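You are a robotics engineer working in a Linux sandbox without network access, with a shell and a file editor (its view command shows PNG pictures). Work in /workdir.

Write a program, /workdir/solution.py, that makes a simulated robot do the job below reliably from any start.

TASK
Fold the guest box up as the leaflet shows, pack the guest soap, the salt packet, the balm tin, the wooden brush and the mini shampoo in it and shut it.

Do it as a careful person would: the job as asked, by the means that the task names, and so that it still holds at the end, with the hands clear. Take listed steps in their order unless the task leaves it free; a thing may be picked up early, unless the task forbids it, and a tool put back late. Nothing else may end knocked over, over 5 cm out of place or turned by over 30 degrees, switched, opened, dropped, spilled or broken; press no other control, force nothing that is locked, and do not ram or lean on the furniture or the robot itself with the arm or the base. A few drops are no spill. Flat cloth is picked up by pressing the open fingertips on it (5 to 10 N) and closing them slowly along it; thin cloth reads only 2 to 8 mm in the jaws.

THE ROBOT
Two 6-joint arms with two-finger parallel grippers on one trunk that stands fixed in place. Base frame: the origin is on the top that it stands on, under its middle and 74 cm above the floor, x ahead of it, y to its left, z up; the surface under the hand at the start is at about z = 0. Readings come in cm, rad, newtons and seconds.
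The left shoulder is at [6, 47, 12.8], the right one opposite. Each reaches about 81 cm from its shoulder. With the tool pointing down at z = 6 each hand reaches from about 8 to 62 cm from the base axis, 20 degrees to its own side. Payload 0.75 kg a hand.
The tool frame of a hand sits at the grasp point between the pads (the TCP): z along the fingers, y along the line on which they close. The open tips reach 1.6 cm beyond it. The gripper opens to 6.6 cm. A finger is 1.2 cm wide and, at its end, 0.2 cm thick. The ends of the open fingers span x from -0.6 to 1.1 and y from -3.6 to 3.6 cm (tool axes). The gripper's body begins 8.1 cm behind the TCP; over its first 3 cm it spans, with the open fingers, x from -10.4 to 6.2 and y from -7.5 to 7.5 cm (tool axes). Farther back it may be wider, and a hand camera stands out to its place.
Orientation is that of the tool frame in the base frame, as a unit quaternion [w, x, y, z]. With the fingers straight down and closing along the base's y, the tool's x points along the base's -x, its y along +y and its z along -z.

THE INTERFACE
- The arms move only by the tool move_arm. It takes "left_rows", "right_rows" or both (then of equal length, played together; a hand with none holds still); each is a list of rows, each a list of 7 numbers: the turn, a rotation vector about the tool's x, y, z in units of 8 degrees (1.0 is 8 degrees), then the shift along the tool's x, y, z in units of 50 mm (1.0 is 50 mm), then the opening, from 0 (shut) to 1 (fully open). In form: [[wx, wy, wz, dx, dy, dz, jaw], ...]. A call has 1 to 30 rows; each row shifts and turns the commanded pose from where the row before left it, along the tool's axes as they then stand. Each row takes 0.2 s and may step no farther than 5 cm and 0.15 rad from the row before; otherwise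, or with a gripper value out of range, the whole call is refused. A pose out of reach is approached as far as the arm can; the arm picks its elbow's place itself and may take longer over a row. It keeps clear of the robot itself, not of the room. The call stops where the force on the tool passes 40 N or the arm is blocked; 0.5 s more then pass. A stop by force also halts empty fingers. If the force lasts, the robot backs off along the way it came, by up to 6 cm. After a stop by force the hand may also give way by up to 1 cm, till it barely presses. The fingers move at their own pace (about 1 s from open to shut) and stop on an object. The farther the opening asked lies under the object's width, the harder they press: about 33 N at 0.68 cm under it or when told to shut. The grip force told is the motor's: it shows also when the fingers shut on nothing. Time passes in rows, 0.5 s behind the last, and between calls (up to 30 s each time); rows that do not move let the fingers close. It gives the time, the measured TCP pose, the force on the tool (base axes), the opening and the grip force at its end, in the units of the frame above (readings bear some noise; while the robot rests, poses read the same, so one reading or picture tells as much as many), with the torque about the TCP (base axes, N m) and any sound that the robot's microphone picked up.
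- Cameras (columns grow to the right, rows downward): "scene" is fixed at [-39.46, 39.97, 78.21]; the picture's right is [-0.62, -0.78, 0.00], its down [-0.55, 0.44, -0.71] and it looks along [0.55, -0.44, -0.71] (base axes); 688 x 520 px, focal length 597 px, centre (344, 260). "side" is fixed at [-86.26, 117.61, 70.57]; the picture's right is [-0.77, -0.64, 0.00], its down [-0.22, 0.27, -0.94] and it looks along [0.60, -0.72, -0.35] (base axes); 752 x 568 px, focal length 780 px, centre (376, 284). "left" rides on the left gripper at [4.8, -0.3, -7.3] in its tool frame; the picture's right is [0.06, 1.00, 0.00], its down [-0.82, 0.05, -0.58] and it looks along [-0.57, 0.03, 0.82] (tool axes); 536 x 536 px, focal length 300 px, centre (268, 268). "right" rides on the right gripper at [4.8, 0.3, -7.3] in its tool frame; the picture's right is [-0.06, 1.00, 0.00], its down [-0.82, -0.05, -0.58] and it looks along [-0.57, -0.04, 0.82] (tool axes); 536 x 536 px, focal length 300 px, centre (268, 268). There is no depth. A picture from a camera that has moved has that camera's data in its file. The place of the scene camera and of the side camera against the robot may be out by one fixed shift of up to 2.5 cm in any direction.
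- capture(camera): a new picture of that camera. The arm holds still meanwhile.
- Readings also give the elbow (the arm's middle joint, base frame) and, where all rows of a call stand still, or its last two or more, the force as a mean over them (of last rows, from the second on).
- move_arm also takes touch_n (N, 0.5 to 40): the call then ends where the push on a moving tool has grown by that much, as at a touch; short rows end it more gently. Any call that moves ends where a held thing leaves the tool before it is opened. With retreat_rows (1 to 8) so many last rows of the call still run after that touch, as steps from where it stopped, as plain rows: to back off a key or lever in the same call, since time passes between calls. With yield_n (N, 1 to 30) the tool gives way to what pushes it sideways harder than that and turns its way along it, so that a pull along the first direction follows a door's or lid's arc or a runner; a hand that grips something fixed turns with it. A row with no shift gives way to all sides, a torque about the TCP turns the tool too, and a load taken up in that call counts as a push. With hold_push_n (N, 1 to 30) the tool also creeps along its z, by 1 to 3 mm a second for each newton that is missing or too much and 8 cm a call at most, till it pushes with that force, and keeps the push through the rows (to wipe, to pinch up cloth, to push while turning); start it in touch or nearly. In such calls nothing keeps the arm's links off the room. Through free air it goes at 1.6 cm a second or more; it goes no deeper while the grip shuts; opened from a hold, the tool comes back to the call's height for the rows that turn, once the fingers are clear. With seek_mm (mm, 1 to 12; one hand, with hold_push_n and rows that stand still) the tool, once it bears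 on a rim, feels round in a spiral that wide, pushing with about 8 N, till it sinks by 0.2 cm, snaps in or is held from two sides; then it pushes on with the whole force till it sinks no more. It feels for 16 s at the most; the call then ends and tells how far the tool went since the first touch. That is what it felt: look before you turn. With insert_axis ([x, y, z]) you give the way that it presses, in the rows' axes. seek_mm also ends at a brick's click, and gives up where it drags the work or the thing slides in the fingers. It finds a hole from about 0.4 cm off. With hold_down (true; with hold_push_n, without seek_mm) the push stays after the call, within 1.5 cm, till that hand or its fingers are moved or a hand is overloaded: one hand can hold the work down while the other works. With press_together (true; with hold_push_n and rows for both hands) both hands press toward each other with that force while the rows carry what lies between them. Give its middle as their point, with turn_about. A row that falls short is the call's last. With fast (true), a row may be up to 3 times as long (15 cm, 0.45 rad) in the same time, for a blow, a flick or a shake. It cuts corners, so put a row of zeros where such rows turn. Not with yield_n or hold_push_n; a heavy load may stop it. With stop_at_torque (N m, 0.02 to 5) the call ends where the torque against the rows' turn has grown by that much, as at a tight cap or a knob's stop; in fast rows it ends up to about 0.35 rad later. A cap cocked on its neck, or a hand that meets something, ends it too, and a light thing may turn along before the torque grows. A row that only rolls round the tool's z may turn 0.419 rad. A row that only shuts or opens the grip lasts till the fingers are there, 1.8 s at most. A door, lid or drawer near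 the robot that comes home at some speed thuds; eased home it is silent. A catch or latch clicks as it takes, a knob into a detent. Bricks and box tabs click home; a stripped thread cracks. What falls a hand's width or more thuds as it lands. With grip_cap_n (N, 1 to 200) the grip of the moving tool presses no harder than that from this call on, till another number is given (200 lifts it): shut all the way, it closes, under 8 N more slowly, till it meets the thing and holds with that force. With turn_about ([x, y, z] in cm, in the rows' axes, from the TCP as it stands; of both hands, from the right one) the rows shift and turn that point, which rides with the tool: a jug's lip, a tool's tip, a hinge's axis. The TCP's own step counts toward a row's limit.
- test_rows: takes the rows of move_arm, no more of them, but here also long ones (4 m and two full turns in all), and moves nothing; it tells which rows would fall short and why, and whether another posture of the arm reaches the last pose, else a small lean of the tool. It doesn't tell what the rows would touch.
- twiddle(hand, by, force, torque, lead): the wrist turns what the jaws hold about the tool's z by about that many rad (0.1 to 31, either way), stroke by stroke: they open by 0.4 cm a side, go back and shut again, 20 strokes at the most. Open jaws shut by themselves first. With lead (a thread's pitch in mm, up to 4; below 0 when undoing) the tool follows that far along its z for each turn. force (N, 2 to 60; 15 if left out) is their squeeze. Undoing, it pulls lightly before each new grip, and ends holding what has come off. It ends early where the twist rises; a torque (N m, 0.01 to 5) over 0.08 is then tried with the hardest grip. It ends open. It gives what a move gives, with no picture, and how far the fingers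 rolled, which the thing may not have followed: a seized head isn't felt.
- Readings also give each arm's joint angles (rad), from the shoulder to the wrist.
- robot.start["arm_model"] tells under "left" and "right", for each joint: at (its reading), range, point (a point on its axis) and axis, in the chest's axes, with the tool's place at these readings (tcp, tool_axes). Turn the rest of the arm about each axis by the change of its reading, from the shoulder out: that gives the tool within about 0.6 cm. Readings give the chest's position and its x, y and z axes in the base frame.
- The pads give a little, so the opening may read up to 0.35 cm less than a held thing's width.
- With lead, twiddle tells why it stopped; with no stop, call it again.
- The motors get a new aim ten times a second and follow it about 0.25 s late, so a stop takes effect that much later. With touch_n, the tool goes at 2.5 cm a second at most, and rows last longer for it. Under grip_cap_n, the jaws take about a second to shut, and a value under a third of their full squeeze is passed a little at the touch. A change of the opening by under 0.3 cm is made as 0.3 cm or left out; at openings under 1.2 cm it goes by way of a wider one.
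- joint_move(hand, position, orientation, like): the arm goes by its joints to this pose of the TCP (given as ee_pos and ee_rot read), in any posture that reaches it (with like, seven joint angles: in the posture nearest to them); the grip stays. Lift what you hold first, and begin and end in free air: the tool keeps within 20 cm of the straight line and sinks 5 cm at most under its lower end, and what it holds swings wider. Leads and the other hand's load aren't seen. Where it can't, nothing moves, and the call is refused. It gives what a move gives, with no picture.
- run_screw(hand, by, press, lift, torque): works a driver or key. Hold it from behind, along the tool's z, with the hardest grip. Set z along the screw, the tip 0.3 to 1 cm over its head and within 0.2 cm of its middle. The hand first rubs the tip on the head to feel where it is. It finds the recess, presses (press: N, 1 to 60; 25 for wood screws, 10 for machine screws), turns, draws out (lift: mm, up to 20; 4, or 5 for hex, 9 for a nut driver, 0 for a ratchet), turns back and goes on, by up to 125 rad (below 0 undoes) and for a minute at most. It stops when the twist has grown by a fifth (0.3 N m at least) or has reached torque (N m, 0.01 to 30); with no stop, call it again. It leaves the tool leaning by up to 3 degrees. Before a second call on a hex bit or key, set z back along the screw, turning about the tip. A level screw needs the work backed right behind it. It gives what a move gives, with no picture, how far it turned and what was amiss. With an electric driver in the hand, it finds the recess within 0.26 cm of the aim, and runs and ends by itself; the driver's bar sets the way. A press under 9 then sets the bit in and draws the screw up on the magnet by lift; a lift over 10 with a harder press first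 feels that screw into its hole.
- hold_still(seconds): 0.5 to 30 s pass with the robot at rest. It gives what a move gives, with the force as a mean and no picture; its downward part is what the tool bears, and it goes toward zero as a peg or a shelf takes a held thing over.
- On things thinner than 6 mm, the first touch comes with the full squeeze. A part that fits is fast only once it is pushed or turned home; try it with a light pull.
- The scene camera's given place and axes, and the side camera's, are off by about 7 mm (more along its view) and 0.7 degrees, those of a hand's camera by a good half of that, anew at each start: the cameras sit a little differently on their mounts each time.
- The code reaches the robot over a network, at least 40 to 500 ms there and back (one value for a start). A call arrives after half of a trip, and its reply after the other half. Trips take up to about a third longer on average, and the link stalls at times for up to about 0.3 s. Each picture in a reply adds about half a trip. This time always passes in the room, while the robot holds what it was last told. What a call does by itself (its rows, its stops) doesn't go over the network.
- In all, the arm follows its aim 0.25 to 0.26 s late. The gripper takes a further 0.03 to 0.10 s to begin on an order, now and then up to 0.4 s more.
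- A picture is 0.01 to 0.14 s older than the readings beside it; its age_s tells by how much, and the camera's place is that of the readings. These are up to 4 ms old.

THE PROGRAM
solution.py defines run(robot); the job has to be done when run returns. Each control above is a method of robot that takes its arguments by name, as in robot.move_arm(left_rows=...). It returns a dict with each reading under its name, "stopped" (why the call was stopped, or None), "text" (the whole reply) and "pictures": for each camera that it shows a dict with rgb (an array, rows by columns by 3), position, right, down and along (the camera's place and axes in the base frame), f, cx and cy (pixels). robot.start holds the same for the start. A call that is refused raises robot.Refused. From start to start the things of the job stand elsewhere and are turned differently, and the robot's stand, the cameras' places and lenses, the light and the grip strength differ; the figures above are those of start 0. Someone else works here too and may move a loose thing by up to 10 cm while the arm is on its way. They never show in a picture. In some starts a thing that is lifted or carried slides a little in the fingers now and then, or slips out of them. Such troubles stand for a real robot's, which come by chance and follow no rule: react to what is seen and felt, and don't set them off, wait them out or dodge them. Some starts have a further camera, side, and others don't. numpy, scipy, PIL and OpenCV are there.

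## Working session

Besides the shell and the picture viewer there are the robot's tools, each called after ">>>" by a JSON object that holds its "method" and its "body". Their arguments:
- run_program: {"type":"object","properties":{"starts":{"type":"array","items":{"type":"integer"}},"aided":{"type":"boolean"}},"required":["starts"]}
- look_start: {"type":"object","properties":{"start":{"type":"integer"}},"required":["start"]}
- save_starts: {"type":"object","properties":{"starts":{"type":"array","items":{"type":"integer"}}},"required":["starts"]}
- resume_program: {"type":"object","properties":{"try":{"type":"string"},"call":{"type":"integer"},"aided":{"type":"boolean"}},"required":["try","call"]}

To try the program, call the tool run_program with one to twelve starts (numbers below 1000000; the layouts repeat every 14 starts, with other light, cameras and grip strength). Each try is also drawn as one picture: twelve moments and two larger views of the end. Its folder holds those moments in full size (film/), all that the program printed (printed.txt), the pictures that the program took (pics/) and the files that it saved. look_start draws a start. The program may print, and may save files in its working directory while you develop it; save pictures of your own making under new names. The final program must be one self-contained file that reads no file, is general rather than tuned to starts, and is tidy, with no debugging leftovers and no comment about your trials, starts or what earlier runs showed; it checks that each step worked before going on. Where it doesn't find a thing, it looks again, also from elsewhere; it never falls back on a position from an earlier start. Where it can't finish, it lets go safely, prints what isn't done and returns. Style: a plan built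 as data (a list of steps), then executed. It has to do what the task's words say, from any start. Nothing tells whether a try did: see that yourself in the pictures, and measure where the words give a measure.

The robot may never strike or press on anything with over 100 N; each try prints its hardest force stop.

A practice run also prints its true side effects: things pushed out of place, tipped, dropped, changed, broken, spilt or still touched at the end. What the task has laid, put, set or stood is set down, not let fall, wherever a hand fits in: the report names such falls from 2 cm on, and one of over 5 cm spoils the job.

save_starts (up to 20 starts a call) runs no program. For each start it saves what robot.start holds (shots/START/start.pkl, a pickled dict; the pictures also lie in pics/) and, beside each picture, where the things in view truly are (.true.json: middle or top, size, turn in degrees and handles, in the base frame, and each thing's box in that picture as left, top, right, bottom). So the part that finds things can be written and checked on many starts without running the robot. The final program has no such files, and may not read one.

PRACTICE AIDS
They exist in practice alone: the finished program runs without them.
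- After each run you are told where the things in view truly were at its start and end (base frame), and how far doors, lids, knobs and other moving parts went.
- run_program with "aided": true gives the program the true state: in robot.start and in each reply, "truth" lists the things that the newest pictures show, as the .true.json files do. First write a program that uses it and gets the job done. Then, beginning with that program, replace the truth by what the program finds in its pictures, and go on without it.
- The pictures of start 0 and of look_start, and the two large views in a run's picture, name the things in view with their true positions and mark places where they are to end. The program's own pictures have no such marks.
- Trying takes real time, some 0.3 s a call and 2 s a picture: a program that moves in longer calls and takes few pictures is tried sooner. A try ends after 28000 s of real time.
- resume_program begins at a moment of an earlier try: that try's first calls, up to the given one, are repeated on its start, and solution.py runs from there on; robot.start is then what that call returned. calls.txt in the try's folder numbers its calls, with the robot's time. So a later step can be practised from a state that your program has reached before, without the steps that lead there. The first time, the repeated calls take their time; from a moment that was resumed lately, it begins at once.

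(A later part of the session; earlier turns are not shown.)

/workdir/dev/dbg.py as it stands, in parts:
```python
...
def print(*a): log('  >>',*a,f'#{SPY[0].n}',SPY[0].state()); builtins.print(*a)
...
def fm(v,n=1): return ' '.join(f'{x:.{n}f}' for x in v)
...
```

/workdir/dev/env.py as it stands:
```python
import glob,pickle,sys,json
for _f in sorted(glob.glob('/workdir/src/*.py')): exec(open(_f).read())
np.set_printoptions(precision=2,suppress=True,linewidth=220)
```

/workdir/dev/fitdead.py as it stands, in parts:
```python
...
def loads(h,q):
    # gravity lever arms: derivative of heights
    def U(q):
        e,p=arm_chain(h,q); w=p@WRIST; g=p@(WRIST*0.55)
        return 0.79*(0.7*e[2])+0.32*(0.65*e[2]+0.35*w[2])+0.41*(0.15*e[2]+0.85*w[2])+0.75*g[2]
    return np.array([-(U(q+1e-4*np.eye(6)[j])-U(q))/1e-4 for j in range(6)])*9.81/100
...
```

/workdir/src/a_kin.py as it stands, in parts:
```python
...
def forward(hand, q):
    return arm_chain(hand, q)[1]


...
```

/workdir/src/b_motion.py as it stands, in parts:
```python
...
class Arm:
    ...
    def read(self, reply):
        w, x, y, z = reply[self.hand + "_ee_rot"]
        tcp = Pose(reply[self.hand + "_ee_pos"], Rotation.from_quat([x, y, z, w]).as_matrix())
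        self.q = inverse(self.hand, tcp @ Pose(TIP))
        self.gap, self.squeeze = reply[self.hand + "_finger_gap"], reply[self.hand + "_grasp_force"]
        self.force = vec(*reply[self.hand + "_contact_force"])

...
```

>>> {"method": "run_program", "body": {"starts": [28,32,34,36,38,39], "aided": true}}

```text
start 28: the program ran to its end; ended at 1324 s after 464 calls; force stops 0; side effects: none; picture: runs/111_start28/film.png
truly, at the start (base frame, cm): guest box middle [6.9, -17.6, 0.2], turned -6.0 degrees; guest soap middle [36.8, -44.6, 1.1], turned 117.0 degrees; guest box inside top [6.9, -17.5, 0.3], turned -6.0 degrees; salt packet middle [38.5, 27.4, 1.1], turned -124.0 degrees; balm tin middle [25.6, -33.0, 1.0], turned 54.0 degrees; wooden brush middle [4.0, 30.7, 1.1], turned 99.0 degrees; mini shampoo middle [23.2, 28.4, 1.1], turned -113.0 degrees; guest box leaflet middle [38.9, -0.6, 13.3], turned -77.0 degrees; guest box right lid wing middle [20.5, 4.6, 0.2], turned to 0.0 degrees (shut 90.0, open 0.0); guest box right side middle [19.2, -18.9, 0.2], turned to 0.0 degrees (shut 90.0, open 0.0); guest box right back ear middle [20.3, -7.2, 0.2], turned to 0.0 degrees (shut 90.0, open 0.0); guest box right front ear middle [18.0, -30.6, 0.2], turned to -0.0 degrees (shut 90.0, open 0.0); guest box lid flap middle [10.3, 16.2, 0.2], turned to 0.0 degrees (shut 90.0, open 0.0); guest box lid middle [9.2, 5.4, 0.2], turned to 0.0 degrees (shut 90.0, open 0.0); guest box back wall middle [8.1, -5.9, 0.2], turned to -0.0 degrees (shut 90.0, open 0.0); pocket tissue pack middle [54.0, 37.0, 5.3], turned -98.0 degrees
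truly, at the end (base frame, cm): guest box middle [15.2, -18.8, 0.2], turned 89.0 degrees; guest soap middle [17.9, -22.6, 1.4], turned -90.0 degrees; guest box inside top [15.0, -18.8, 0.3], turned 89.0 degrees; salt packet middle [18.7, -15.0, 1.4], turned -90.0 degrees; balm tin middle [11.6, -24.1, 1.3], turned 149.0 degrees; wooden brush middle [8.6, -17.8, 1.4], turned -90.0 degrees; mini shampoo middle [13.6, -16.9, 1.4], turned -90.0 degrees; guest box left lid wing middle [14.7, -27.9, 3.3], turned to 93.1 degrees (shut 90.0, open 0.0); guest box lid middle [14.5, -18.8, 5.3], turned to 93.0 degrees (shut 90.0, open 0.0); guest box left side middle [15.1, -28.5, 2.8], turned to 89.4 degrees (shut 90.0, open 0.0); guest box wall top middle [24.0, -18.9, 5.5], turned to 83.5 degrees (shut 90.0, open 0.0); guest box left front ear middle [23.9, -25.7, 2.8], turned to 89.6 degrees (shut 90.0, open 0.0); guest box left back ear middle [6.3, -25.4, 2.8], turned to 90.1 degrees (shut 90.0, open 0.0); guest box lid flap middle [23.2, -18.9, 3.0], turned to 86.8 degrees (shut 90.0, open 0.0); guest box inner wall middle [23.6, -18.9, 2.9], turned to 95.6 degrees (shut 90.0, open 0.0); guest box front wall middle [24.3, -18.9, 2.8], turned to 89.5 degrees (shut 90.0, open 0.0)
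truly, parts that move: guest box right lid wing turns from 90 (shut) to 0 (open) degrees: 0 at the start, 0 to 160.1 on the way, 92 at the end; guest box right side turns from 90 (shut) to 0 (open) degrees: 0 at the start, 0 to 148.2 on the way, 89.4 at the end; guest box right back ear turns from 90 (shut) to 0 (open) degrees: 0 at the start, -27.8 to 154.7 on the way, 90.1 at the end; guest box right front ear turns from 90 (shut) to 0 (open) degrees: -0 at the start, -27.8 to 149.5 on the way, 89.6 at the end; guest box lid flap turns from 90 (shut) to 0 (open) degrees: 0 at the start, 0 to 133.8 on the way, 86.8 at the end; guest box lid turns from 90 (shut) to 0 (open) degrees: 0 at the start, -1.9 to 93 on the way, 93 at the end; guest box back wall turns from 90 (shut) to 0 (open) degrees: -0 at the start, -2.9 to 90.5 on the way, 87.7 at the end; guest box front wall turns from 90 (shut) to 0 (open) degrees: -0 at the start, -0 to 90.6 on the way, 89.5 at the end
roll the front wall over the ears and lock it: the right hand missed the card

start 32: the program ran to its end; ended at 1238 s after 447 calls; force stops 2, the hardest at 40 N; side effects: none; picture: runs/111_start32/film.png
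truly, at the start (base frame, cm): guest box middle [8.0, -21.7, 0.2], turned 10.0 degrees; guest soap middle [28.4, -49.2, 1.1], turned 11.0 degrees; guest box inside top [7.9, -21.5, 0.3], turned 10.0 degrees; salt packet middle [53.1, 20.9, 1.1], turned -86.0 degrees; balm tin middle [41.5, -51.1, 1.0], turned -32.0 degrees; wooden brush middle [12.7, 21.6, 1.1], turned 126.0 degrees; mini shampoo middle [32.7, 18.1, 1.1], turned 170.0 degrees; pocket tissue pack middle [54.0, 37.0, 5.3], turned -98.0 degrees; guest box right front ear middle [22.2, -31.0, 0.2], turned to -0.0 degrees (shut 90.0, open 0.0); guest box inner wall middle [11.2, -39.2, 0.2], turned to -0.0 degrees (shut 90.0, open 0.0); guest box wall top middle [10.7, -36.3, 0.2], turned to -0.0 degrees (shut 90.0, open 0.0); guest box front wall middle [10.1, -33.3, 0.2], turned to -0.0 degrees (shut 90.0, open 0.0); guest box right side middle [20.1, -19.4, 0.2], turned to 0.0 degrees (shut 90.0, open 0.0); guest box leaflet middle [40.3, -11.9, 13.3], turned -87.0 degrees; bath salts jar middle [55.0, -54.0, 5.5], turned -90.0 degrees; colour catcher box middle [56.0, 83.0, 7.5], turned -100.0 degrees
truly, at the end (base frame, cm): guest box middle [15.6, -18.8, 0.2], turned 89.0 degrees; guest soap middle [18.8, -22.7, 1.4], turned 89.0 degrees; guest box inside top [15.4, -18.8, 0.3], turned 89.0 degrees; salt packet middle [19.6, -15.1, 1.4], turned -92.0 degrees; balm tin middle [12.4, -24.1, 1.3], turned 117.0 degrees; wooden brush middle [9.4, -17.6, 1.4], turned 90.0 degrees; mini shampoo middle [14.2, -15.1, 1.4], turned 89.0 degrees; guest box left lid wing middle [15.0, -27.9, 3.1], turned to 93.8 degrees (shut 90.0, open 0.0); guest box lid middle [14.9, -18.8, 5.2], turned to 93.8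 degrees (shut 90.0, open 0.0); guest box left side middle [15.4, -28.5, 2.8], turned to 89.5 degrees (shut 90.0, open 0.0); guest box wall top middle [24.5, -19.0, 5.5], turned to 84.8 degrees (shut 90.0, open 0.0); guest box left front ear middle [24.3, -25.8, 2.8], turned to 89.6 degrees (shut 90.0, open 0.0); guest box left back ear middle [6.6, -25.4, 2.8], turned to 89.6 degrees (shut 90.0, open 0.0); guest box inner wall middle [24.1, -19.0, 2.9], turned to 94.3 degrees (shut 90.0, open 0.0); guest box lid flap middle [23.6, -19.0, 2.8], turned to 86.0 degrees (shut 90.0, open 0.0); guest box front wall middle [24.8, -19.0, 2.8], turned to 89.5 degrees (shut 90.0, open 0.0)
truly, parts that move: guest box right front ear turns from 90 (shut) to 0 (open) degrees: -0 at the start, -35.4 to 151.1 on the way, 89.6 at the end; guest box inner wall turns from 90 (shut) to 0 (open) degrees: -0 at the start, -0.1 to 110.2 on the way, 94.3 at the end; guest box wall top turns from 90 (shut) to 0 (open) degrees: -0 at the start, -0.2 to 88.4 on the way, 84.8 at the end; guest box front wall turns from 90 (shut) to 0 (open) degrees: -0 at the start, -0.1 to 90.7 on the way, 89.5 at the end; guest box right side turns from 90 (shut) to 0 (open) degrees: 0 at the start, 0 to 150.4 on the way, 89.5 at the end; guest box left front ear turns from 90 (shut) to 0 (open) degrees: -0 at the start, -26.9 to 150.7 on the way, 89.6 at the end; guest box left side turns from 90 (shut) to 0 (open) degrees: 0 at the start, 0 to 147.7 on the way, 89.5 at the end; guest box back wall turns from 90 (shut) to 0 (open) degrees: -0 at the start, -1.9 to 90.5 on the way, 87.7 at the end
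stand both side walls up: the right arm was stopped
roll the front wall over the ears and lock it: the right hand missed the card

start 34: the program ran to its end; ended at 1126 s after 387 calls; force stops 0; side effects: none; picture: runs/111_start34/film.png
truly, at the start (base frame, cm): guest box middle [7.6, -16.8, 0.2], turned -6.0 degrees; guest soap middle [40.8, -51.9, 1.1], turned -1.0 degrees; guest box inside top [7.6, -16.6, 0.3], turned -6.0 degrees; salt packet middle [30.4, 15.5, 1.1], turned -49.0 degrees; balm tin middle [24.2, -42.0, 1.0], turned 105.0 degrees; wooden brush middle [28.4, 35.1, 1.1], turned 58.0 degrees; mini shampoo middle [17.0, 32.0, 1.1], turned -127.0 degrees; guest box leaflet middle [45.9, -4.0, 13.3], turned -89.0 degrees; guest box right lid wing middle [21.3, 5.4, 0.2], turned to 0.0 degrees (shut 90.0, open 0.0); guest box right back ear middle [21.1, -6.4, 0.2], turned to 0.0 degrees (shut 90.0, open 0.0); guest box lid middle [10.0, 6.2, 0.2], turned to 0.0 degrees (shut 90.0, open 0.0); guest box right side middle [19.9, -18.1, 0.2], turned to 0.0 degrees (shut 90.0, open 0.0); guest box right front ear middle [18.6, -29.8, 0.2], turned to -0.0 degrees (shut 90.0, open 0.0); guest box lid flap middle [11.2, 17.0, 0.2], turned to 0.0 degrees (shut 90.0, open 0.0); guest box back wall middle [8.9, -5.1, 0.2], turned to -0.0 degrees (shut 90.0, open 0.0); guest box front wall middle [6.4, -28.6, 0.2], turned to -0.0 degrees (shut 90.0, open 0.0)
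truly, at the end (base frame, cm): guest box middle [14.8, -18.4, 0.2], turned 89.0 degrees; guest soap middle [17.9, -22.4, 1.4], turned 89.0 degrees; guest box inside top [14.6, -18.4, 0.3], turned 89.0 degrees; salt packet middle [18.4, -14.4, 1.4], turned -90.0 degrees; balm tin middle [11.4, -24.1, 1.3], turned 175.0 degrees; wooden brush middle [8.7, -17.3, 1.4], turned -87.0 degrees; mini shampoo middle [13.1, -14.8, 1.4], turned 90.0 degrees; guest box left lid wing middle [14.3, -27.4, 3.3], turned to 96.0 degrees (shut 90.0, open 0.0); guest box lid middle [14.0, -18.4, 5.3], turned to 93.0 degrees (shut 90.0, open 0.0); guest box left side middle [14.7, -28.1, 2.8], turned to 89.4 degrees (shut 90.0, open 0.0); guest box wall top middle [23.6, -18.5, 5.5], turned to 83.4 degrees (shut 90.0, open 0.0); guest box left front ear middle [23.5, -25.2, 2.8], turned to 89.6 degrees (shut 90.0, open 0.0); guest box lid flap middle [22.8, -18.5, 3.0], turned to 86.8 degrees (shut 90.0, open 0.0); guest box left back ear middle [5.8, -25.0, 2.8], turned to 89.5 degrees (shut 90.0, open 0.0); guest box inner wall middle [23.2, -18.5, 2.9], turned to 95.8 degrees (shut 90.0, open 0.0); guest box front wall middle [23.9, -18.5, 2.8], turned to 89.5 degrees (shut 90.0, open 0.0)
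truly, parts that move: guest box right lid wing turns from 90 (shut) to 0 (open) degrees: 0 at the start, 0 to 161.9 on the way, 93.5 at the end; guest box right back ear turns from 90 (shut) to 0 (open) degrees: 0 at the start, -33.8 to 153.8 on the way, 89.6 at the end; guest box lid turns from 90 (shut) to 0 (open) degrees: 0 at the start, -5.1 to 93 on the way, 93 at the end; guest box right side turns from 90 (shut) to 0 (open) degrees: 0 at the start, 0 to 149.9 on the way, 89.4 at the end; guest box right front ear turns from 90 (shut) to 0 (open) degrees: -0 at the start, -33.4 to 150.3 on the way, 89.6 at the end; guest box lid flap turns from 90 (shut) to 0 (open) degrees: 0 at the start, -0.1 to 128.2 on the way, 86.8 at the end; guest box back wall turns from 90 (shut) to 0 (open) degrees: -0 at the start, -2.9 to 90.5 on the way, 87.7 at the end; guest box front wall turns from 90 (shut) to 0 (open) degrees: -0 at the start, -0.1 to 90.7 on the way, 89.5 at the end

start 36: the program ran to its end; ended at 1240 s after 441 calls; force stops 0; side effects: none; picture: runs/111_start36/film.png
truly, at the start (base frame, cm): guest box middle [11.7, -19.9, 0.2], turned 18.0 degrees; guest soap middle [25.7, -52.0, 1.1], turned 41.0 degrees; guest box inside top [11.6, -19.8, 0.3], turned 18.0 degrees; salt packet middle [42.1, 23.6, 1.1], turned -76.0 degrees; balm tin middle [38.0, -42.8, 1.0], turned 179.0 degrees; wooden brush middle [33.6, 18.9, 1.1], turned 145.0 degrees; mini shampoo middle [8.3, 25.2, 1.1], turned -71.0 degrees; pocket tissue pack middle [54.0, 37.0, 5.3], turned -98.0 degrees; guest box right front ear middle [27.0, -27.3, 0.2], turned to -0.0 degrees (shut 90.0, open 0.0); guest box inner wall middle [17.2, -36.8, 0.2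], turned to -0.0 degrees (shut 90.0, open 0.0); bath salts jar middle [55.0, -54.0, 5.5], turned -90.0 degrees; guest box wall top middle [16.3, -34.0, 0.2], turned to -0.0 degrees (shut 90.0, open 0.0); guest box front wall middle [15.4, -31.2, 0.2], turned to -0.0 degrees (shut 90.0, open 0.0); bubble bath bottle middle [56.0, -64.0, 11.5], turned -104.0 degrees; guest box leaflet middle [48.9, -8.4, 13.3], turned -86.0 degrees; guest box right side middle [23.4, -16.1, 0.2], turned to 0.0 degrees (shut 90.0, open 0.0)
truly, at the end (base frame, cm): guest box middle [14.9, -18.5, 0.2], turned 90.0 degrees; guest soap middle [18.0, -22.7, 1.4], turned 91.0 degrees; guest box inside top [14.7, -18.5, 0.3], turned 90.0 degrees; salt packet middle [18.7, -14.5, 1.4], turned -90.0 degrees; balm tin middle [11.8, -24.3, 1.3], turned -57.0 degrees; wooden brush middle [8.7, -17.5, 1.4], turned 89.0 degrees; mini shampoo middle [13.5, -16.7, 1.4], turned -88.0 degrees; guest box left lid wing middle [14.5, -27.7, 3.3], turned to 90.4 degrees (shut 90.0, open 0.0); guest box lid middle [14.2, -18.5, 5.4], turned to 92.5 degrees (shut 90.0, open 0.0); guest box wall top middle [23.8, -18.5, 5.5], turned to 84.2 degrees (shut 90.0, open 0.0); guest box left side middle [14.9, -28.2, 2.8], turned to 89.3 degrees (shut 90.0, open 0.0); guest box left front ear middle [23.7, -25.2, 2.8], turned to 89.6 degrees (shut 90.0, open 0.0); guest box lid flap middle [22.9, -18.5, 3.2], turned to 87.3 degrees (shut 90.0, open 0.0); guest box left back ear middle [6.1, -25.2, 2.8], turned to 89.7 degrees (shut 90.0, open 0.0); guest box inner wall middle [23.4, -18.5, 2.9], turned to 95.0 degrees (shut 90.0, open 0.0); guest box front wall middle [24.1, -18.5, 2.8], turned to 89.5 degrees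 (shut 90.0, open 0.0)
truly, parts that move: guest box right front ear turns from 90 (shut) to 0 (open) degrees: -0 at the start, -31.3 to 149.6 on the way, 89.6 at the end; guest box inner wall turns from 90 (shut) to 0 (open) degrees: -0 at the start, -0.5 to 110.9 on the way, 95 at the end; guest box wall top turns from 90 (shut) to 0 (open) degrees: -0 at the start, -0.2 to 88.7 on the way, 84.2 at the end; guest box front wall turns from 90 (shut) to 0 (open) degrees: -0 at the start, -0 to 90.7 on the way, 89.5 at the end; guest box right side turns from 90 (shut) to 0 (open) degrees: 0 at the start, 0 to 149.3 on the way, 89.3 at the end; guest box left front ear turns from 90 (shut) to 0 (open) degrees: -0 at the start, -27.9 to 149.7 on the way, 89.6 at the end; guest box left side turns from 90 (shut) to 0 (open) degrees: 0 at the start, 0 to 148.4 on the way, 89.3 at the end; guest box back wall turns from 90 (shut) to 0 (open) degrees: -0 at the start, -1.6 to 90.5 on the way, 90.2 at the end
roll the front wall over the ears and lock it: the right hand missed the card

start 38: the program ran to its end; ended at 1447 s after 507 calls; force stops 1, the hardest at 40 N; side effects: none; picture: runs/111_start38/film.png
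truly, at the start (base frame, cm): guest box middle [5.6, -17.5, 0.2], turned -6.0 degrees; guest soap middle [30.8, -55.2, 1.1], turned -41.0 degrees; guest box inside top [5.6, -17.3, 0.3], turned -6.0 degrees; salt packet middle [25.9, 19.2, 1.1], turned -172.0 degrees; balm tin middle [31.1, -41.9, 1.0], turned -118.0 degrees; wooden brush middle [12.1, 26.1, 1.1], turned 29.0 degrees; mini shampoo middle [32.6, 28.1, 1.1], turned 141.0 degrees; pocket tissue pack middle [54.0, 37.0, 5.3], turned -98.0 degrees; guest box right front ear middle [16.6, -30.5, 0.2], turned to -0.0 degrees (shut 90.0, open 0.0); guest box leaflet middle [39.3, -14.6, 13.3], turned -81.0 degrees; guest box right side middle [17.8, -18.8, 0.2], turned to 0.0 degrees (shut 90.0, open 0.0); guest box inner wall middle [3.8, -35.1, 0.2], turned to -0.0 degrees (shut 90.0, open 0.0); guest box wall top middle [4.1, -32.2, 0.2], turned to -0.0 degrees (shut 90.0, open 0.0); guest box front wall middle [4.4, -29.2, 0.2], turned to -0.0 degrees (shut 90.0, open 0.0); guest box right back ear middle [19.1, -7.1, 0.2], turned to 0.0 degrees (shut 90.0, open 0.0); bath salts jar middle [55.0, -54.0, 5.5], turned -90.0 degrees
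truly, at the end (base frame, cm): guest box middle [15.1, -18.8, 0.2], turned 88.0 degrees; guest soap middle [18.3, -22.8, 1.4], turned 88.0 degrees; guest box inside top [14.9, -18.8, 0.3], turned 88.0 degrees; salt packet middle [19.2, -14.8, 1.4], turned 88.0 degrees; balm tin middle [11.6, -24.7, 1.3], turned -141.0 degrees; wooden brush middle [9.3, -17.7, 1.4], turned 91.0 degrees; mini shampoo middle [13.7, -15.3, 1.4], turned 89.0 degrees; guest box left lid wing middle [14.4, -27.9, 3.3], turned to 91.8 degrees (shut 90.0, open 0.0); guest box lid middle [14.4, -18.8, 5.4], turned to 92.9 degrees (shut 90.0, open 0.0); guest box left side middle [14.7, -28.5, 2.8], turned to 89.4 degrees (shut 90.0, open 0.0); guest box wall top middle [24.0, -19.2, 5.5], turned to 81.9 degrees (shut 90.0, open 0.0); guest box left front ear middle [23.7, -25.9, 2.8], turned to 89.6 degrees (shut 90.0, open 0.0); guest box left back ear middle [6.0, -25.2, 2.8], turned to 89.5 degrees (shut 90.0, open 0.0); guest box lid flap middle [23.1, -19.1, 3.1], turned to 86.9 degrees (shut 90.0, open 0.0); guest box inner wall middle [23.6, -19.1, 2.9], turned to 97.2 degrees (shut 90.0, open 0.0); guest box front wall middle [24.3, -19.2, 2.8], turned to 89.5 degrees (shut 90.0, open 0.0)
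truly, parts that move: guest box right front ear turns from 90 (shut) to 0 (open) degrees: -0 at the start, -27.4 to 150.9 on the way, 89.6 at the end; guest box right side turns from 90 (shut) to 0 (open) degrees: 0 at the start, 0 to 147.8 on the way, 89.4 at the end; guest box inner wall turns from 90 (shut) to 0 (open) degrees: -0 at the start, -0.5 to 110.7 on the way, 97.2 at the end; guest box wall top turns from 90 (shut) to 0 (open) degrees: -0 at the start, -0.6 to 88.1 on the way, 81.9 at the end; guest box front wall turns from 90 (shut) to 0 (open) degrees: -0 at the start, -0.1 to 90.8 on the way, 89.5 at the end; guest box right back ear turns from 90 (shut) to 0 (open) degrees: 0 at the start, -27.7 to 152 on the way, 89.5 at the end; guest box left front ear turns from 90 (shut) to 0 (open) degrees: -0 at the start, -25.4 to 150 on the way, 89.6 at the end; guest box lid flap turns from 90 (shut) to 0 (open) degrees: 0 at the start, -0.1 to 135.4 on the way, 86.9 at the end
roll the front wall over the ears and lock it: the right arm was stopped
pack the salt packet: the salt packet does not stay in its place

start 39: the program ran to its end; ended at 1204 s after 421 calls; force stops 1, the hardest at 40 N; side effects: none; picture: runs/111_start39/film.png
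truly, at the start (base frame, cm): guest box middle [5.6, -18.9, 0.2], turned -25.0 degrees; guest soap middle [42.2, -35.2, 1.1], turned -104.0 degrees; guest box inside top [5.7, -18.7, 0.3], turned -25.0 degrees; salt packet middle [14.6, 26.1, 1.1], turned -5.0 degrees; balm tin middle [27.4, -44.6, 1.0], turned 50.0 degrees; wooden brush middle [1.8, 30.5, 1.1], turned -98.0 degrees; mini shampoo middle [39.2, 26.7, 1.1], turned 140.0 degrees; guest box right lid wing middle [25.9, -2.5, 0.2], turned to 0.0 degrees (shut 90.0, open 0.0); guest box leaflet middle [47.9, -3.1, 13.3], turned -92.0 degrees; guest box lid middle [15.5, 2.0, 0.2], turned to 0.0 degrees (shut 90.0, open 0.0); guest box right back ear middle [21.8, -13.5, 0.2], turned to 0.0 degrees (shut 90.0, open 0.0); guest box lid flap middle [20.2, 11.8, 0.2], turned to 0.0 degrees (shut 90.0, open 0.0); guest box back wall middle [10.7, -8.2, 0.2], turned to -0.0 degrees (shut 90.0, open 0.0); guest box left lid wing middle [5.5, 7.2, 0.2], turned to 0.0 degrees (shut 90.0, open 0.0); guest box right side middle [16.8, -24.1, 0.2], turned to 0.0 degrees (shut 90.0, open 0.0); bath salts jar middle [55.0, -54.0, 5.5], turned -90.0 degrees
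truly, at the end (base frame, cm): guest box middle [14.6, -18.1, 0.2], turned 89.0 degrees; guest soap middle [18.0, -22.1, 1.4], turned 89.0 degrees; guest box inside top [14.5, -18.1, 0.3], turned 89.0 degrees; salt packet middle [18.6, -14.1, 1.4], turned -91.0 degrees; balm tin middle [11.6, -23.5, 1.3], turned 139.0 degrees; wooden brush middle [8.5, -17.3, 1.4], turned 90.0 degrees; mini shampoo middle [13.4, -15.0, 1.4], turned 90.0 degrees; guest box left lid wing middle [14.1, -27.1, 3.1], turned to 94.2 degrees (shut 90.0, open 0.0); guest box wall top middle [23.5, -18.2, 5.5], turned to 83.8 degrees (shut 90.0, open 0.0); guest box lid middle [13.9, -18.1, 5.2], turned to 94.1 degrees (shut 90.0, open 0.0); guest box left side middle [14.5, -27.8, 2.8], turned to 89.6 degrees (shut 90.0, open 0.0); guest box left front ear middle [23.4, -25.0, 2.8], turned to 89.6 degrees (shut 90.0, open 0.0); guest box inner wall middle [23.1, -18.2, 2.9], turned to 95.4 degrees (shut 90.0, open 0.0); guest box lid flap middle [22.7, -18.2, 2.7], turned to 85.8 degrees (shut 90.0, open 0.0); guest box front wall middle [23.8, -18.2, 2.8], turned to 89.5 degrees (shut 90.0, open 0.0); guest box back wall middle [5.4, -17.9, 2.8], turned to 87.8 degrees (shut 90.0, open 0.0)
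truly, parts that move: guest box right lid wing turns from 90 (shut) to 0 (open) degrees: 0 at the start, 0 to 161.8 on the way, 93.4 at the end; guest box lid turns from 90 (shut) to 0 (open) degrees: 0 at the start, -3.4 to 94.1 on the way, 94.1 at the end; guest box right back ear turns from 90 (shut) to 0 (open) degrees: 0 at the start, -30 to 153.9 on the way, 89.6 at the end; guest box lid flap turns from 90 (shut) to 0 (open) degrees: 0 at the start, -0.1 to 135.7 on the way, 85.8 at the end; guest box back wall turns from 90 (shut) to 0 (open) degrees: -0 at the start, -2.2 to 90.5 on the way, 87.8 at the end; guest box left lid wing turns from 90 (shut) to 0 (open) degrees: 0 at the start, 0 to 160.6 on the way, 94.2 at the end; guest box right side turns from 90 (shut) to 0 (open) degrees: 0 at the start, 0 to 148.9 on the way, 90.6 at the end; guest box right front ear turns from 90 (shut) to 0 (open) degrees: -0 at the start, -29.6 to 151.4 on the way, 89.6 at the end
roll the front wall over the ears and lock it: the right arm was stopped
```

```bash
cd /workdir; dev/lg 6 '>>|!!|Error|^35|END|nudge|REFUSED' | grep -v "heard: click" | cut -c1-200
```

```text
runs/111_start28/
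  >> roll the front wall over the ears and lock it: the right hand missed the card #219 | 15.0 -16.7 14.3 
35 #464 shut_lid d 0.05 0.13 -0.59 IW-6 L-4 | 15.2 -18.8 89.6 LBE=90 L=93 LF=87
END 1324
runs/111_start32/
   !! #91 ['stopped in row 9 (right hand): the force on the tool passed its limit at 40 N (the readings are from after the stop); the commanded pose is now the measured one']
  >> stand both side walls up: the right arm was stopped #91 | 2.4 -20.3 5.3 
   !! #205 ['stopped in row 4 (right hand): the force on the tool passed its limit at 40 N (the readings are from after the stop); the commanded pose is now the measured one']
  >> roll the front wall over the ears and lock it: the right hand missed the card #211 | 14.4 -16.3 13.7 
35 #447 shut_lid d -0.05 0.11 -0.72 IW-4 L-5 | 15.6 -18.8 88.8 IW=94 LBE=90 L=94 LF=86 WT=85
END 1238
runs/111_start34/
35 #387 shut_lid d 0.04 0.20 -0.12 IW-6 | 14.8 -18.4 89.4 BW=88 L=93 LF=87
END 1126
runs/111_start36/
  >> roll the front wall over the ears and lock it: the right hand missed the card #203 | 14.4 -16.3 14.7 
35 #441 shut_lid d 0.02 0.11 -0.09 IW-5 L-3 | 14.9 -18.5 89.9 L=92 LF=87
END 1240
runs/111_start38/
   !! #187 ['stopped in row 3 (left hand): the force on the tool passed its limit at 40 N (the readings are from after the stop); the commanded pose is now the measured one']
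  >> roll the front wall over the ears and lock it: the right arm was stopped #187 | 14.8 -16.6 15.1 
   !! #228 ['stopped in row 18 (right hand): the held thing left the tool; the commanded pose is now the measured one']
  >> pack the salt packet: the salt packet does not stay in its place #392 | 12.3 -15.3 89.5 
35 #507 shut_lid d -0.05 0.09 -0.21 IW-7 | 15.1 -18.8 87.7 BW=88 L=93 LF=87
END 1447
runs/111_start39/
   !! #184 ['stopped in row 6 (right hand): the force on the tool passed its limit at 40 N (the readings are from after the stop); the commanded pose is now the measured one']
  >> roll the front wall over the ears and lock it: the right arm was stopped #184 | 13.8 -16.3 14.6 
35 #421 shut_lid d -0.03 0.06 -0.58 IW-5 L-5 | 14.6 -18.1 89.1 BW=88 L=94 LF=86
END 1204
```

```bash
cd /workdir && for s in 28 32 34 36 38 39; do echo == $s; grep -E -A9 '^15 ' runs/111_start$s/log.txt | grep -vE '^(18|19|2[0-9]) |click' | cut -c1-120| head -9; done; grep -A22 '^29 ' runs/111_start38/log.txt | cut -c1-100; grep -B2 -A4 '#91' runs/111_start32/log.txt | cut -c1-130
```

```text
== 28
15 #201 tow_by_sid d 0.00 0.02 0.03  | 15.0 -16.8 14.5 
16 #209 hold_base d 0.04 0.03 0.25  | 15.0 -16.8 14.3 
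  >> roll the front wall over the ears and lock it: the right hand missed the card #219 | 15.0 -16.7 14.3 
   recovered #229 d -0.00 0.03 -0.09  | 14.9 -14.3 14.3 
15 #235 tow_by_sid d -0.00 0.04 0.09  | 15.1 -16.7 13.7 
16 #243 hold_base d 0.02 0.13 0.09  | 15.1 -16.8 13.7 
17 #262 raise_fron d 0.03 -0.05 -0.20  | 15.2 -16.6 14.7 IW=4 WT=6
== 32
15 #190 tow_by_sid d 0.00 -0.08 0.23  | 14.7 -16.9 13.2 
16 #198 hold_base d 0.04 0.08 0.11  | 14.7 -17.1 13.3 
   !! #205 ['stopped in row 4 (right hand): the force on the tool passed its limit at 40 N (the readings are from after 
  #205 r at 20.7 -34.7 0.3 err 0.0 0.0 0.0 F 0 -1 2 gap 3.98 0 | 14.7 -17.0 13.2 
  >> roll the front wall over the ears and lock it: the right hand missed the card #211 | 14.4 -16.3 13.7 
   recovered #221 d 0.05 -0.05 -0.23  | 14.4 -16.3 13.7 
16 #227 hold_base d 0.08 0.05 -0.23  | 14.4 -16.4 13.7 
17 #247 raise_fron d -0.04 -0.12 -0.34 IW-6 | 14.5 -16.1 14.1 IW=12 WT=4
== 34
15 #165 tow_by_sid d -0.00 -0.09 0.17 RFE+3 | 14.8 -16.5 14.3 
16 #171 hold_base d 0.02 -0.01 0.20 RFE+3 | 14.8 -16.6 14.3 
17 #190 raise_fron d -0.05 -0.13 -0.04 IW-5 RFE+3 | 14.9 -16.5 14.7 IW=11 WT=6
== 36
15 #181 tow_by_sid d -0.05 -0.06 0.27  | 14.5 -16.5 14.6 
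16 #189 hold_base d 0.04 -0.07 0.19  | 14.4 -16.5 14.7 
  >> roll the front wall over the ears and lock it: the right hand missed the card #203 | 14.4 -16.3 14.7 
   recovered #213 d -0.03 -0.02 0.07 RFE+3 | 14.6 -13.8 14.8 
15 #219 tow_by_sid d -0.05 -0.04 0.22 RFE+3 | 14.7 -16.4 14.2 
16 #225 hold_base d -0.03 0.03 0.25 RFE+3 | 14.7 -16.5 14.1 
17 #244 raise_fron d 0.06 -0.12 -0.48 IW+3 | 14.7 -16.5 14.2 IW=3 WT=6
== 38
15 #167 tow_by_sid d -0.02 -0.17 0.25  | 14.6 -16.9 13.3 
16 #175 hold_base d -0.01 -0.13 0.37  | 14.6 -16.9 13.2 
   !! #187 ['stopped in row 3 (left hand): the force on the tool passed its limit at 40 N (the readings are from after t
  #187 r at 20.6 -34.9 1.6 err 0.0 0.0 0.0 F -1 -0 -2 gap 3.97 0 | 14.8 -16.6 15.1 
  >> roll the front wall over the ears and lock it: the right arm was stopped #187 | 14.8 -16.6 15.1 
   recovered #197 d 0.10 -0.16 -0.20  | 14.8 -16.6 15.1 
16 #206 hold_base d 0.08 -0.08 -0.24  | 14.8 -16.7 15.1 
17 #225 raise_fron d -0.05 -0.19 -0.28 IW-6 | 14.9 -16.6 15.7 IW=12 WT=7
   !! #228 ['stopped in row 18 (right hand): the held thing left the tool; the commanded pose is now the measured one']
== 39
15 #165 tow_by_sid d 0.02 -0.01 -0.04  | 13.8 -16.5 14.1 
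16 #172 hold_base d 0.02 -0.01 -0.04  | 13.8 -16.5 14.1 
   !! #184 ['stopped in row 6 (right hand): the force on the tool passed its limit at 40 N (the readings are from after 
  #184 r at 20.9 -34.0 0.4 err 0.0 0.0 0.0 F 2 4 2 gap 4.25 0 | 13.8 -16.3 14.6 WT=2
  >> roll the front wall over the ears and lock it: the right arm was stopped #184 | 13.8 -16.3 14.6 
   recovered #194 d 0.05 -0.04 -0.38  | 13.8 -16.4 14.6 
16 #202 hold_base d 0.08 0.09 -0.20  | 13.8 -16.5 14.4 
17 #221 raise_fron d -0.07 -0.04 -0.29  | 13.7 -16.4 14.3 IW=4 WT=7
29 #335 pack guest soap d -0.06 -0.06 -0.03 IW-5 | 12.3 -15.3 89.5 
    locate #337 left 25.3 19.9 8.2 true 0.0 -0.1 1
     hover -0.5 -0.1 0.2 0.91
    carry #344 z -0.26 0.00 -0.97 n1 true 35.9 -12.9 -81
    locate #346 left 25.0 21.1 8.1 true 0.0 -0.1 1
     hover -0.5 -0.2 0.7 0.91
    carry #352 z -0.26 0.00 -0.97 n1 true 37.3 -12.6 -81
    locate #354 left 24.7 22.4 9.1 true 0.0 -0.1 -0
     hover -0.5 -0.2 -0.2 0.91
    carry #360 z -0.26 0.00 -0.97 n1 true 38.0 -12.4 -81
    locate #362 left 24.5 23.2 9.2 true 0.0 -0.2 -0
     hover -0.6 -0.2 0.3 0.91
    carry #368 z -0.26 0.00 -0.97 n1 true 38.6 -12.3 -80
    locate #370 left 24.4 23.8 10.0 true -0.0 -0.1 -0
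     hover -0.6 -0.2 0.1 0.91
    carry #376 z -0.26 0.00 -0.97 n1 true 39.5 -12.1 -79
    locate #378 left 24.2 24.8 10.3 true -0.1 -0.2 1
     hover -0.6 -0.2 0.4 0.91
    carry #384 z -0.26 0.00 -0.97 n1 true 36.9 -12.7 -80
    locate #386 left 24.8 22.1 9.8 true 0.0 -0.2 0
     hover -0.6 -0.3 0.4 0.91
    carry #392 z -0.26 0.00 -0.97 n1 true 38.6 -12.3 -80
  >> pack the salt packet: the salt packet does not stay in its place #392 | 12.3 -15.3 89.5 
5 #69 tow_by_sid d -0.04 -0.10 -0.05  | 4.2 -20.1 6.6 
    prise #82 d -0.01 -0.03 -0.13 RS-4 | 3.2 -20.2 5.8 RS=12
   !! #91 ['stopped in row 9 (right hand): the force on the tool passed its limit at 40 N (the readings are from after the stop); 
  #91 r at 14.1 -18.9 1.4 err 0.0 0.0 0.0 F -0 -1 1 gap 5.5 0 | 2.4 -20.3 5.3 RS=15
  >> stand both side walls up: the right arm was stopped #91 | 2.4 -20.3 5.3 
   recovered #100 d -0.03 -0.07 -0.15 RS-4 | 2.1 -20.2 5.2 
5 #106 tow_by_sid d 0.02 0.04 -0.25 RS-4 | 4.5 -20.4 5.8 
    prise #119 d -0.13 -0.02 -0.24 RS-4 | 3.0 -20.3 5.3 RS=33
6 #119 start_fold right wall d -0.13 -0.02 -0.24 RS-4 | 3.0 -20.3 5.3 
```

```bash
cd /workdir && cat > tmp/t.py <<'E'
exec(open('/workdir/dev/off.py').read())
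for run in ('111_start28','111_start36','111_start38','111_start39'):
    S=pickle.load(open(f'/workdir/runs/{run}/states.pkl','rb')); M=pickle.load(open(f'/workdir/runs/{run}/meta.pkl','rb'))
    out=[]
    for k,b in S.items():
        d=pickle.loads(b); n=d['n']
        for m in (n-1,n):
            if m in M and M[m]['name']=='right' and k in (5,8,12,16,115,116,18,22,29,35):
                a=d['arms']['right']; e=np.degrees(M[m]['q']-a['wanted']); P=forward('right',M[m]['q']).p-forward('right',a['wanted']).p
                out.append(f"{k}: {fm(P)} ({abs(e).max():.1f})")
    print(run,' | '.join(out))
E
python3 tmp/t.py; sed -n '202,219p;236,262p' runs/111_start28/calls.txt | tr '\n' ';' | sed 's/ s move_arm//g'
```

```text
111_start28 5: 0.0 0.1 0.3 (0.7) | 8: 0.1 0.1 0.3 (0.6) | 12: -0.0 0.0 0.5 (0.8) | 16: 0.0 -0.0 0.2 (0.5) | 115: 0.0 -0.1 0.0 (0.2) | 116: -0.1 -0.0 -0.0 (0.3) | 18: -0.0 -0.0 0.2 (0.3) | 22: 0.0 0.2 0.1 (0.5) | 29: -0.0 0.2 0.1 (0.7) | 35: -0.2 0.2 0.0 (0.3)
111_start36 5: -0.1 -0.0 0.0 (0.1) | 8: -0.0 -0.0 0.1 (0.2) | 12: -0.1 -0.0 0.4 (0.4) | 16: -0.2 0.0 -0.1 (0.4) | 115: -0.2 -0.0 -0.2 (0.4) | 116: 0.3 0.1 0.1 (0.3) | 18: 0.1 -0.0 -0.0 (0.2) | 22: -0.1 0.0 0.1 (0.2) | 29: 0.1 -0.0 -0.0 (0.2) | 35: 0.3 0.1 0.0 (0.7)
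111_start38 5: -0.0 -0.0 -0.0 (0.3) | 8: 0.1 0.1 -0.2 (0.3) | 12: -0.0 -0.3 0.1 (0.3) | 16: 0.0 -0.2 0.0 (0.4) | 115: 0.1 -0.1 -0.1 (0.3) | 116: 0.1 -0.1 -0.1 (0.3) | 18: 0.1 -0.1 -0.0 (0.2) | 22: -0.0 0.0 -0.2 (0.3) | 29: 0.0 0.2 -0.0 (0.8) | 35: 0.0 -0.1 0.0 (0.3)
111_start39 5: 0.1 0.2 -0.1 (0.3) | 8: -0.0 0.1 0.1 (0.4) | 12: 0.0 0.0 -0.0 (0.3) | 16: 0.1 0.1 -0.1 (0.3) | 115: 0.0 -0.1 -0.2 (0.4) | 116: 0.0 -0.1 -0.2 (0.4) | 18: -0.0 -0.0 0.1 (0.2) | 22: 0.1 0.2 -0.1 (0.2) | 29: 0.2 0.1 -0.2 (0.4) | 35: 0.1 0.4 -0.3 (0.8)
202 594.6;203 599.8;204 601.4;205 602.5;206 603.6;207 604.7;208 605.8;209 607.0;210 610.4;211 612.1;212 613.1;213 616.2;214 620.9 s hold_still;215 622.2;216 625.3;217 630.0 s hold_still;218 631.2;219 635.5;236 676.6;237 682.0;238 683.7;239 684.7;240 685.9;241 686.9;242 688.0;243 689.4;244 692.7;245 694.4;246 695.5;247 696.6;248 697.6;249 698.8;250 701.9;251 706.5 s hold_still;252 707.8;253 710.9;254 715.6 s hold_still;255 716.9;256 721.2;257 724.1;258 728.8 s hold_still;259 732.0;260 735.0;261 735.2 s capture;262 735.5 s capture;
```

```bash
cd /workdir; for d in runs/110_start26 runs/111_start*; do echo $d $(stat -c '%y' $d/solution.py $d/log.txt $d/film.png $(ls $d/pics/* | head -1) $(ls $d/pics/* | tail -1) | cut -c12-19 | tr '\n' ' '); done; for s in 32:199,247 36:190,244 38:176,225 39:173,221 34:172,190; do echo ${s}; sed -n "${s#*:}p" runs/111_start${s%:*}/calls.txt | awk '{printf "%s%s ", ($4=="move_arm"?"":substr($4,1,1)), (p?sprintf("%.1f",$2-p):""); p=$2}'; echo; done
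```

```text
runs/110_start26 13:37:07 14:07:37 00:00:00 00:00:00 00:00:00
runs/111_start28 14:18:58 14:58:32 00:00:00 00:00:00 00:00:00
runs/111_start32 14:19:31 14:55:25 00:00:00 00:00:00 00:00:00
runs/111_start34 14:18:59 14:53:43 00:00:00 00:00:00 00:00:00
runs/111_start36 14:18:58 14:56:31 00:00:00 00:00:00 00:00:00
runs/111_start38 14:18:57 15:00:55 00:00:00 00:00:00 00:00:00
runs/111_start39 14:19:30 14:53:58 00:00:00 00:00:00 00:00:00
32:199,247
 1.7 1.0 1.0 1.0 1.0 1.5 j0.8 1.4 3.0 h4.6 1.4 4.3 2.0 j0.8 2.0 j0.9 4.7 2.6 c0.2 4.8 c0.1 c0.1 5.5 5.3 1.6 1.0 1.2 1.2 3.3 1.6 1.0 1.0 1.0 1.0 1.0 3.1 h4.6 1.3 3.2 h4.6 1.2 4.3 2.8 h4.6 3.2 3.1 c0.1 c0.2 
36:190,244
 1.6 1.0 1.0 1.1 1.0 1.0 3.1 h4.6 1.2 3.3 h4.6 1.2 4.3 2.0 j0.8 2.1 j0.8 4.8 2.7 c0.1 4.8 c0.1 c0.3 7.1 2.7 5.6 2.7 c0.1 c0.3 4.0 5.2 1.6 1.1 1.0 1.5 3.2 1.7 1.0 1.1 1.0 1.0 3.1 h4.6 1.2 3.1 h4.6 1.2 4.3 2.8 h4.7 3.2 2.9 c0.1 c0.2 
38:176,225
 1.9 1.2 1.2 1.1 1.3 3.2 h4.8 1.4 3.2 h4.8 1.6 2.3 j1.0 2.2 j1.0 5.1 3.1 c0.2 4.6 c0.4 c0.4 5.6 5.7 1.7 1.3 1.2 1.2 1.2 1.2 1.5 3.4 1.8 1.2 1.2 1.2 1.3 3.2 h4.8 1.3 3.3 h4.8 1.4 4.5 3.1 h4.8 3.5 3.3 c0.4 c0.4 
39:173,221
 1.6 1.1 1.0 1.1 3.1 h4.6 1.3 3.1 h4.6 1.2 1.8 2.1 j0.9 2.0 j0.9 4.7 3.2 c0.1 4.2 c0.1 c0.2 5.4 5.3 1.6 1.1 1.1 1.0 1.1 1.2 3.4 1.6 1.1 1.0 1.1 1.0 3.1 h4.6 1.4 3.1 h4.6 1.3 4.3 2.8 h4.7 3.3 2.9 c0.1 c0.3 
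34:172,190
 1.7 1.0 1.1 1.0 1.0 3.1 h4.6 1.2 3.1 h4.6 1.3 4.3 2.8 h4.8 3.3 2.9 c0.1 c0.3 
```

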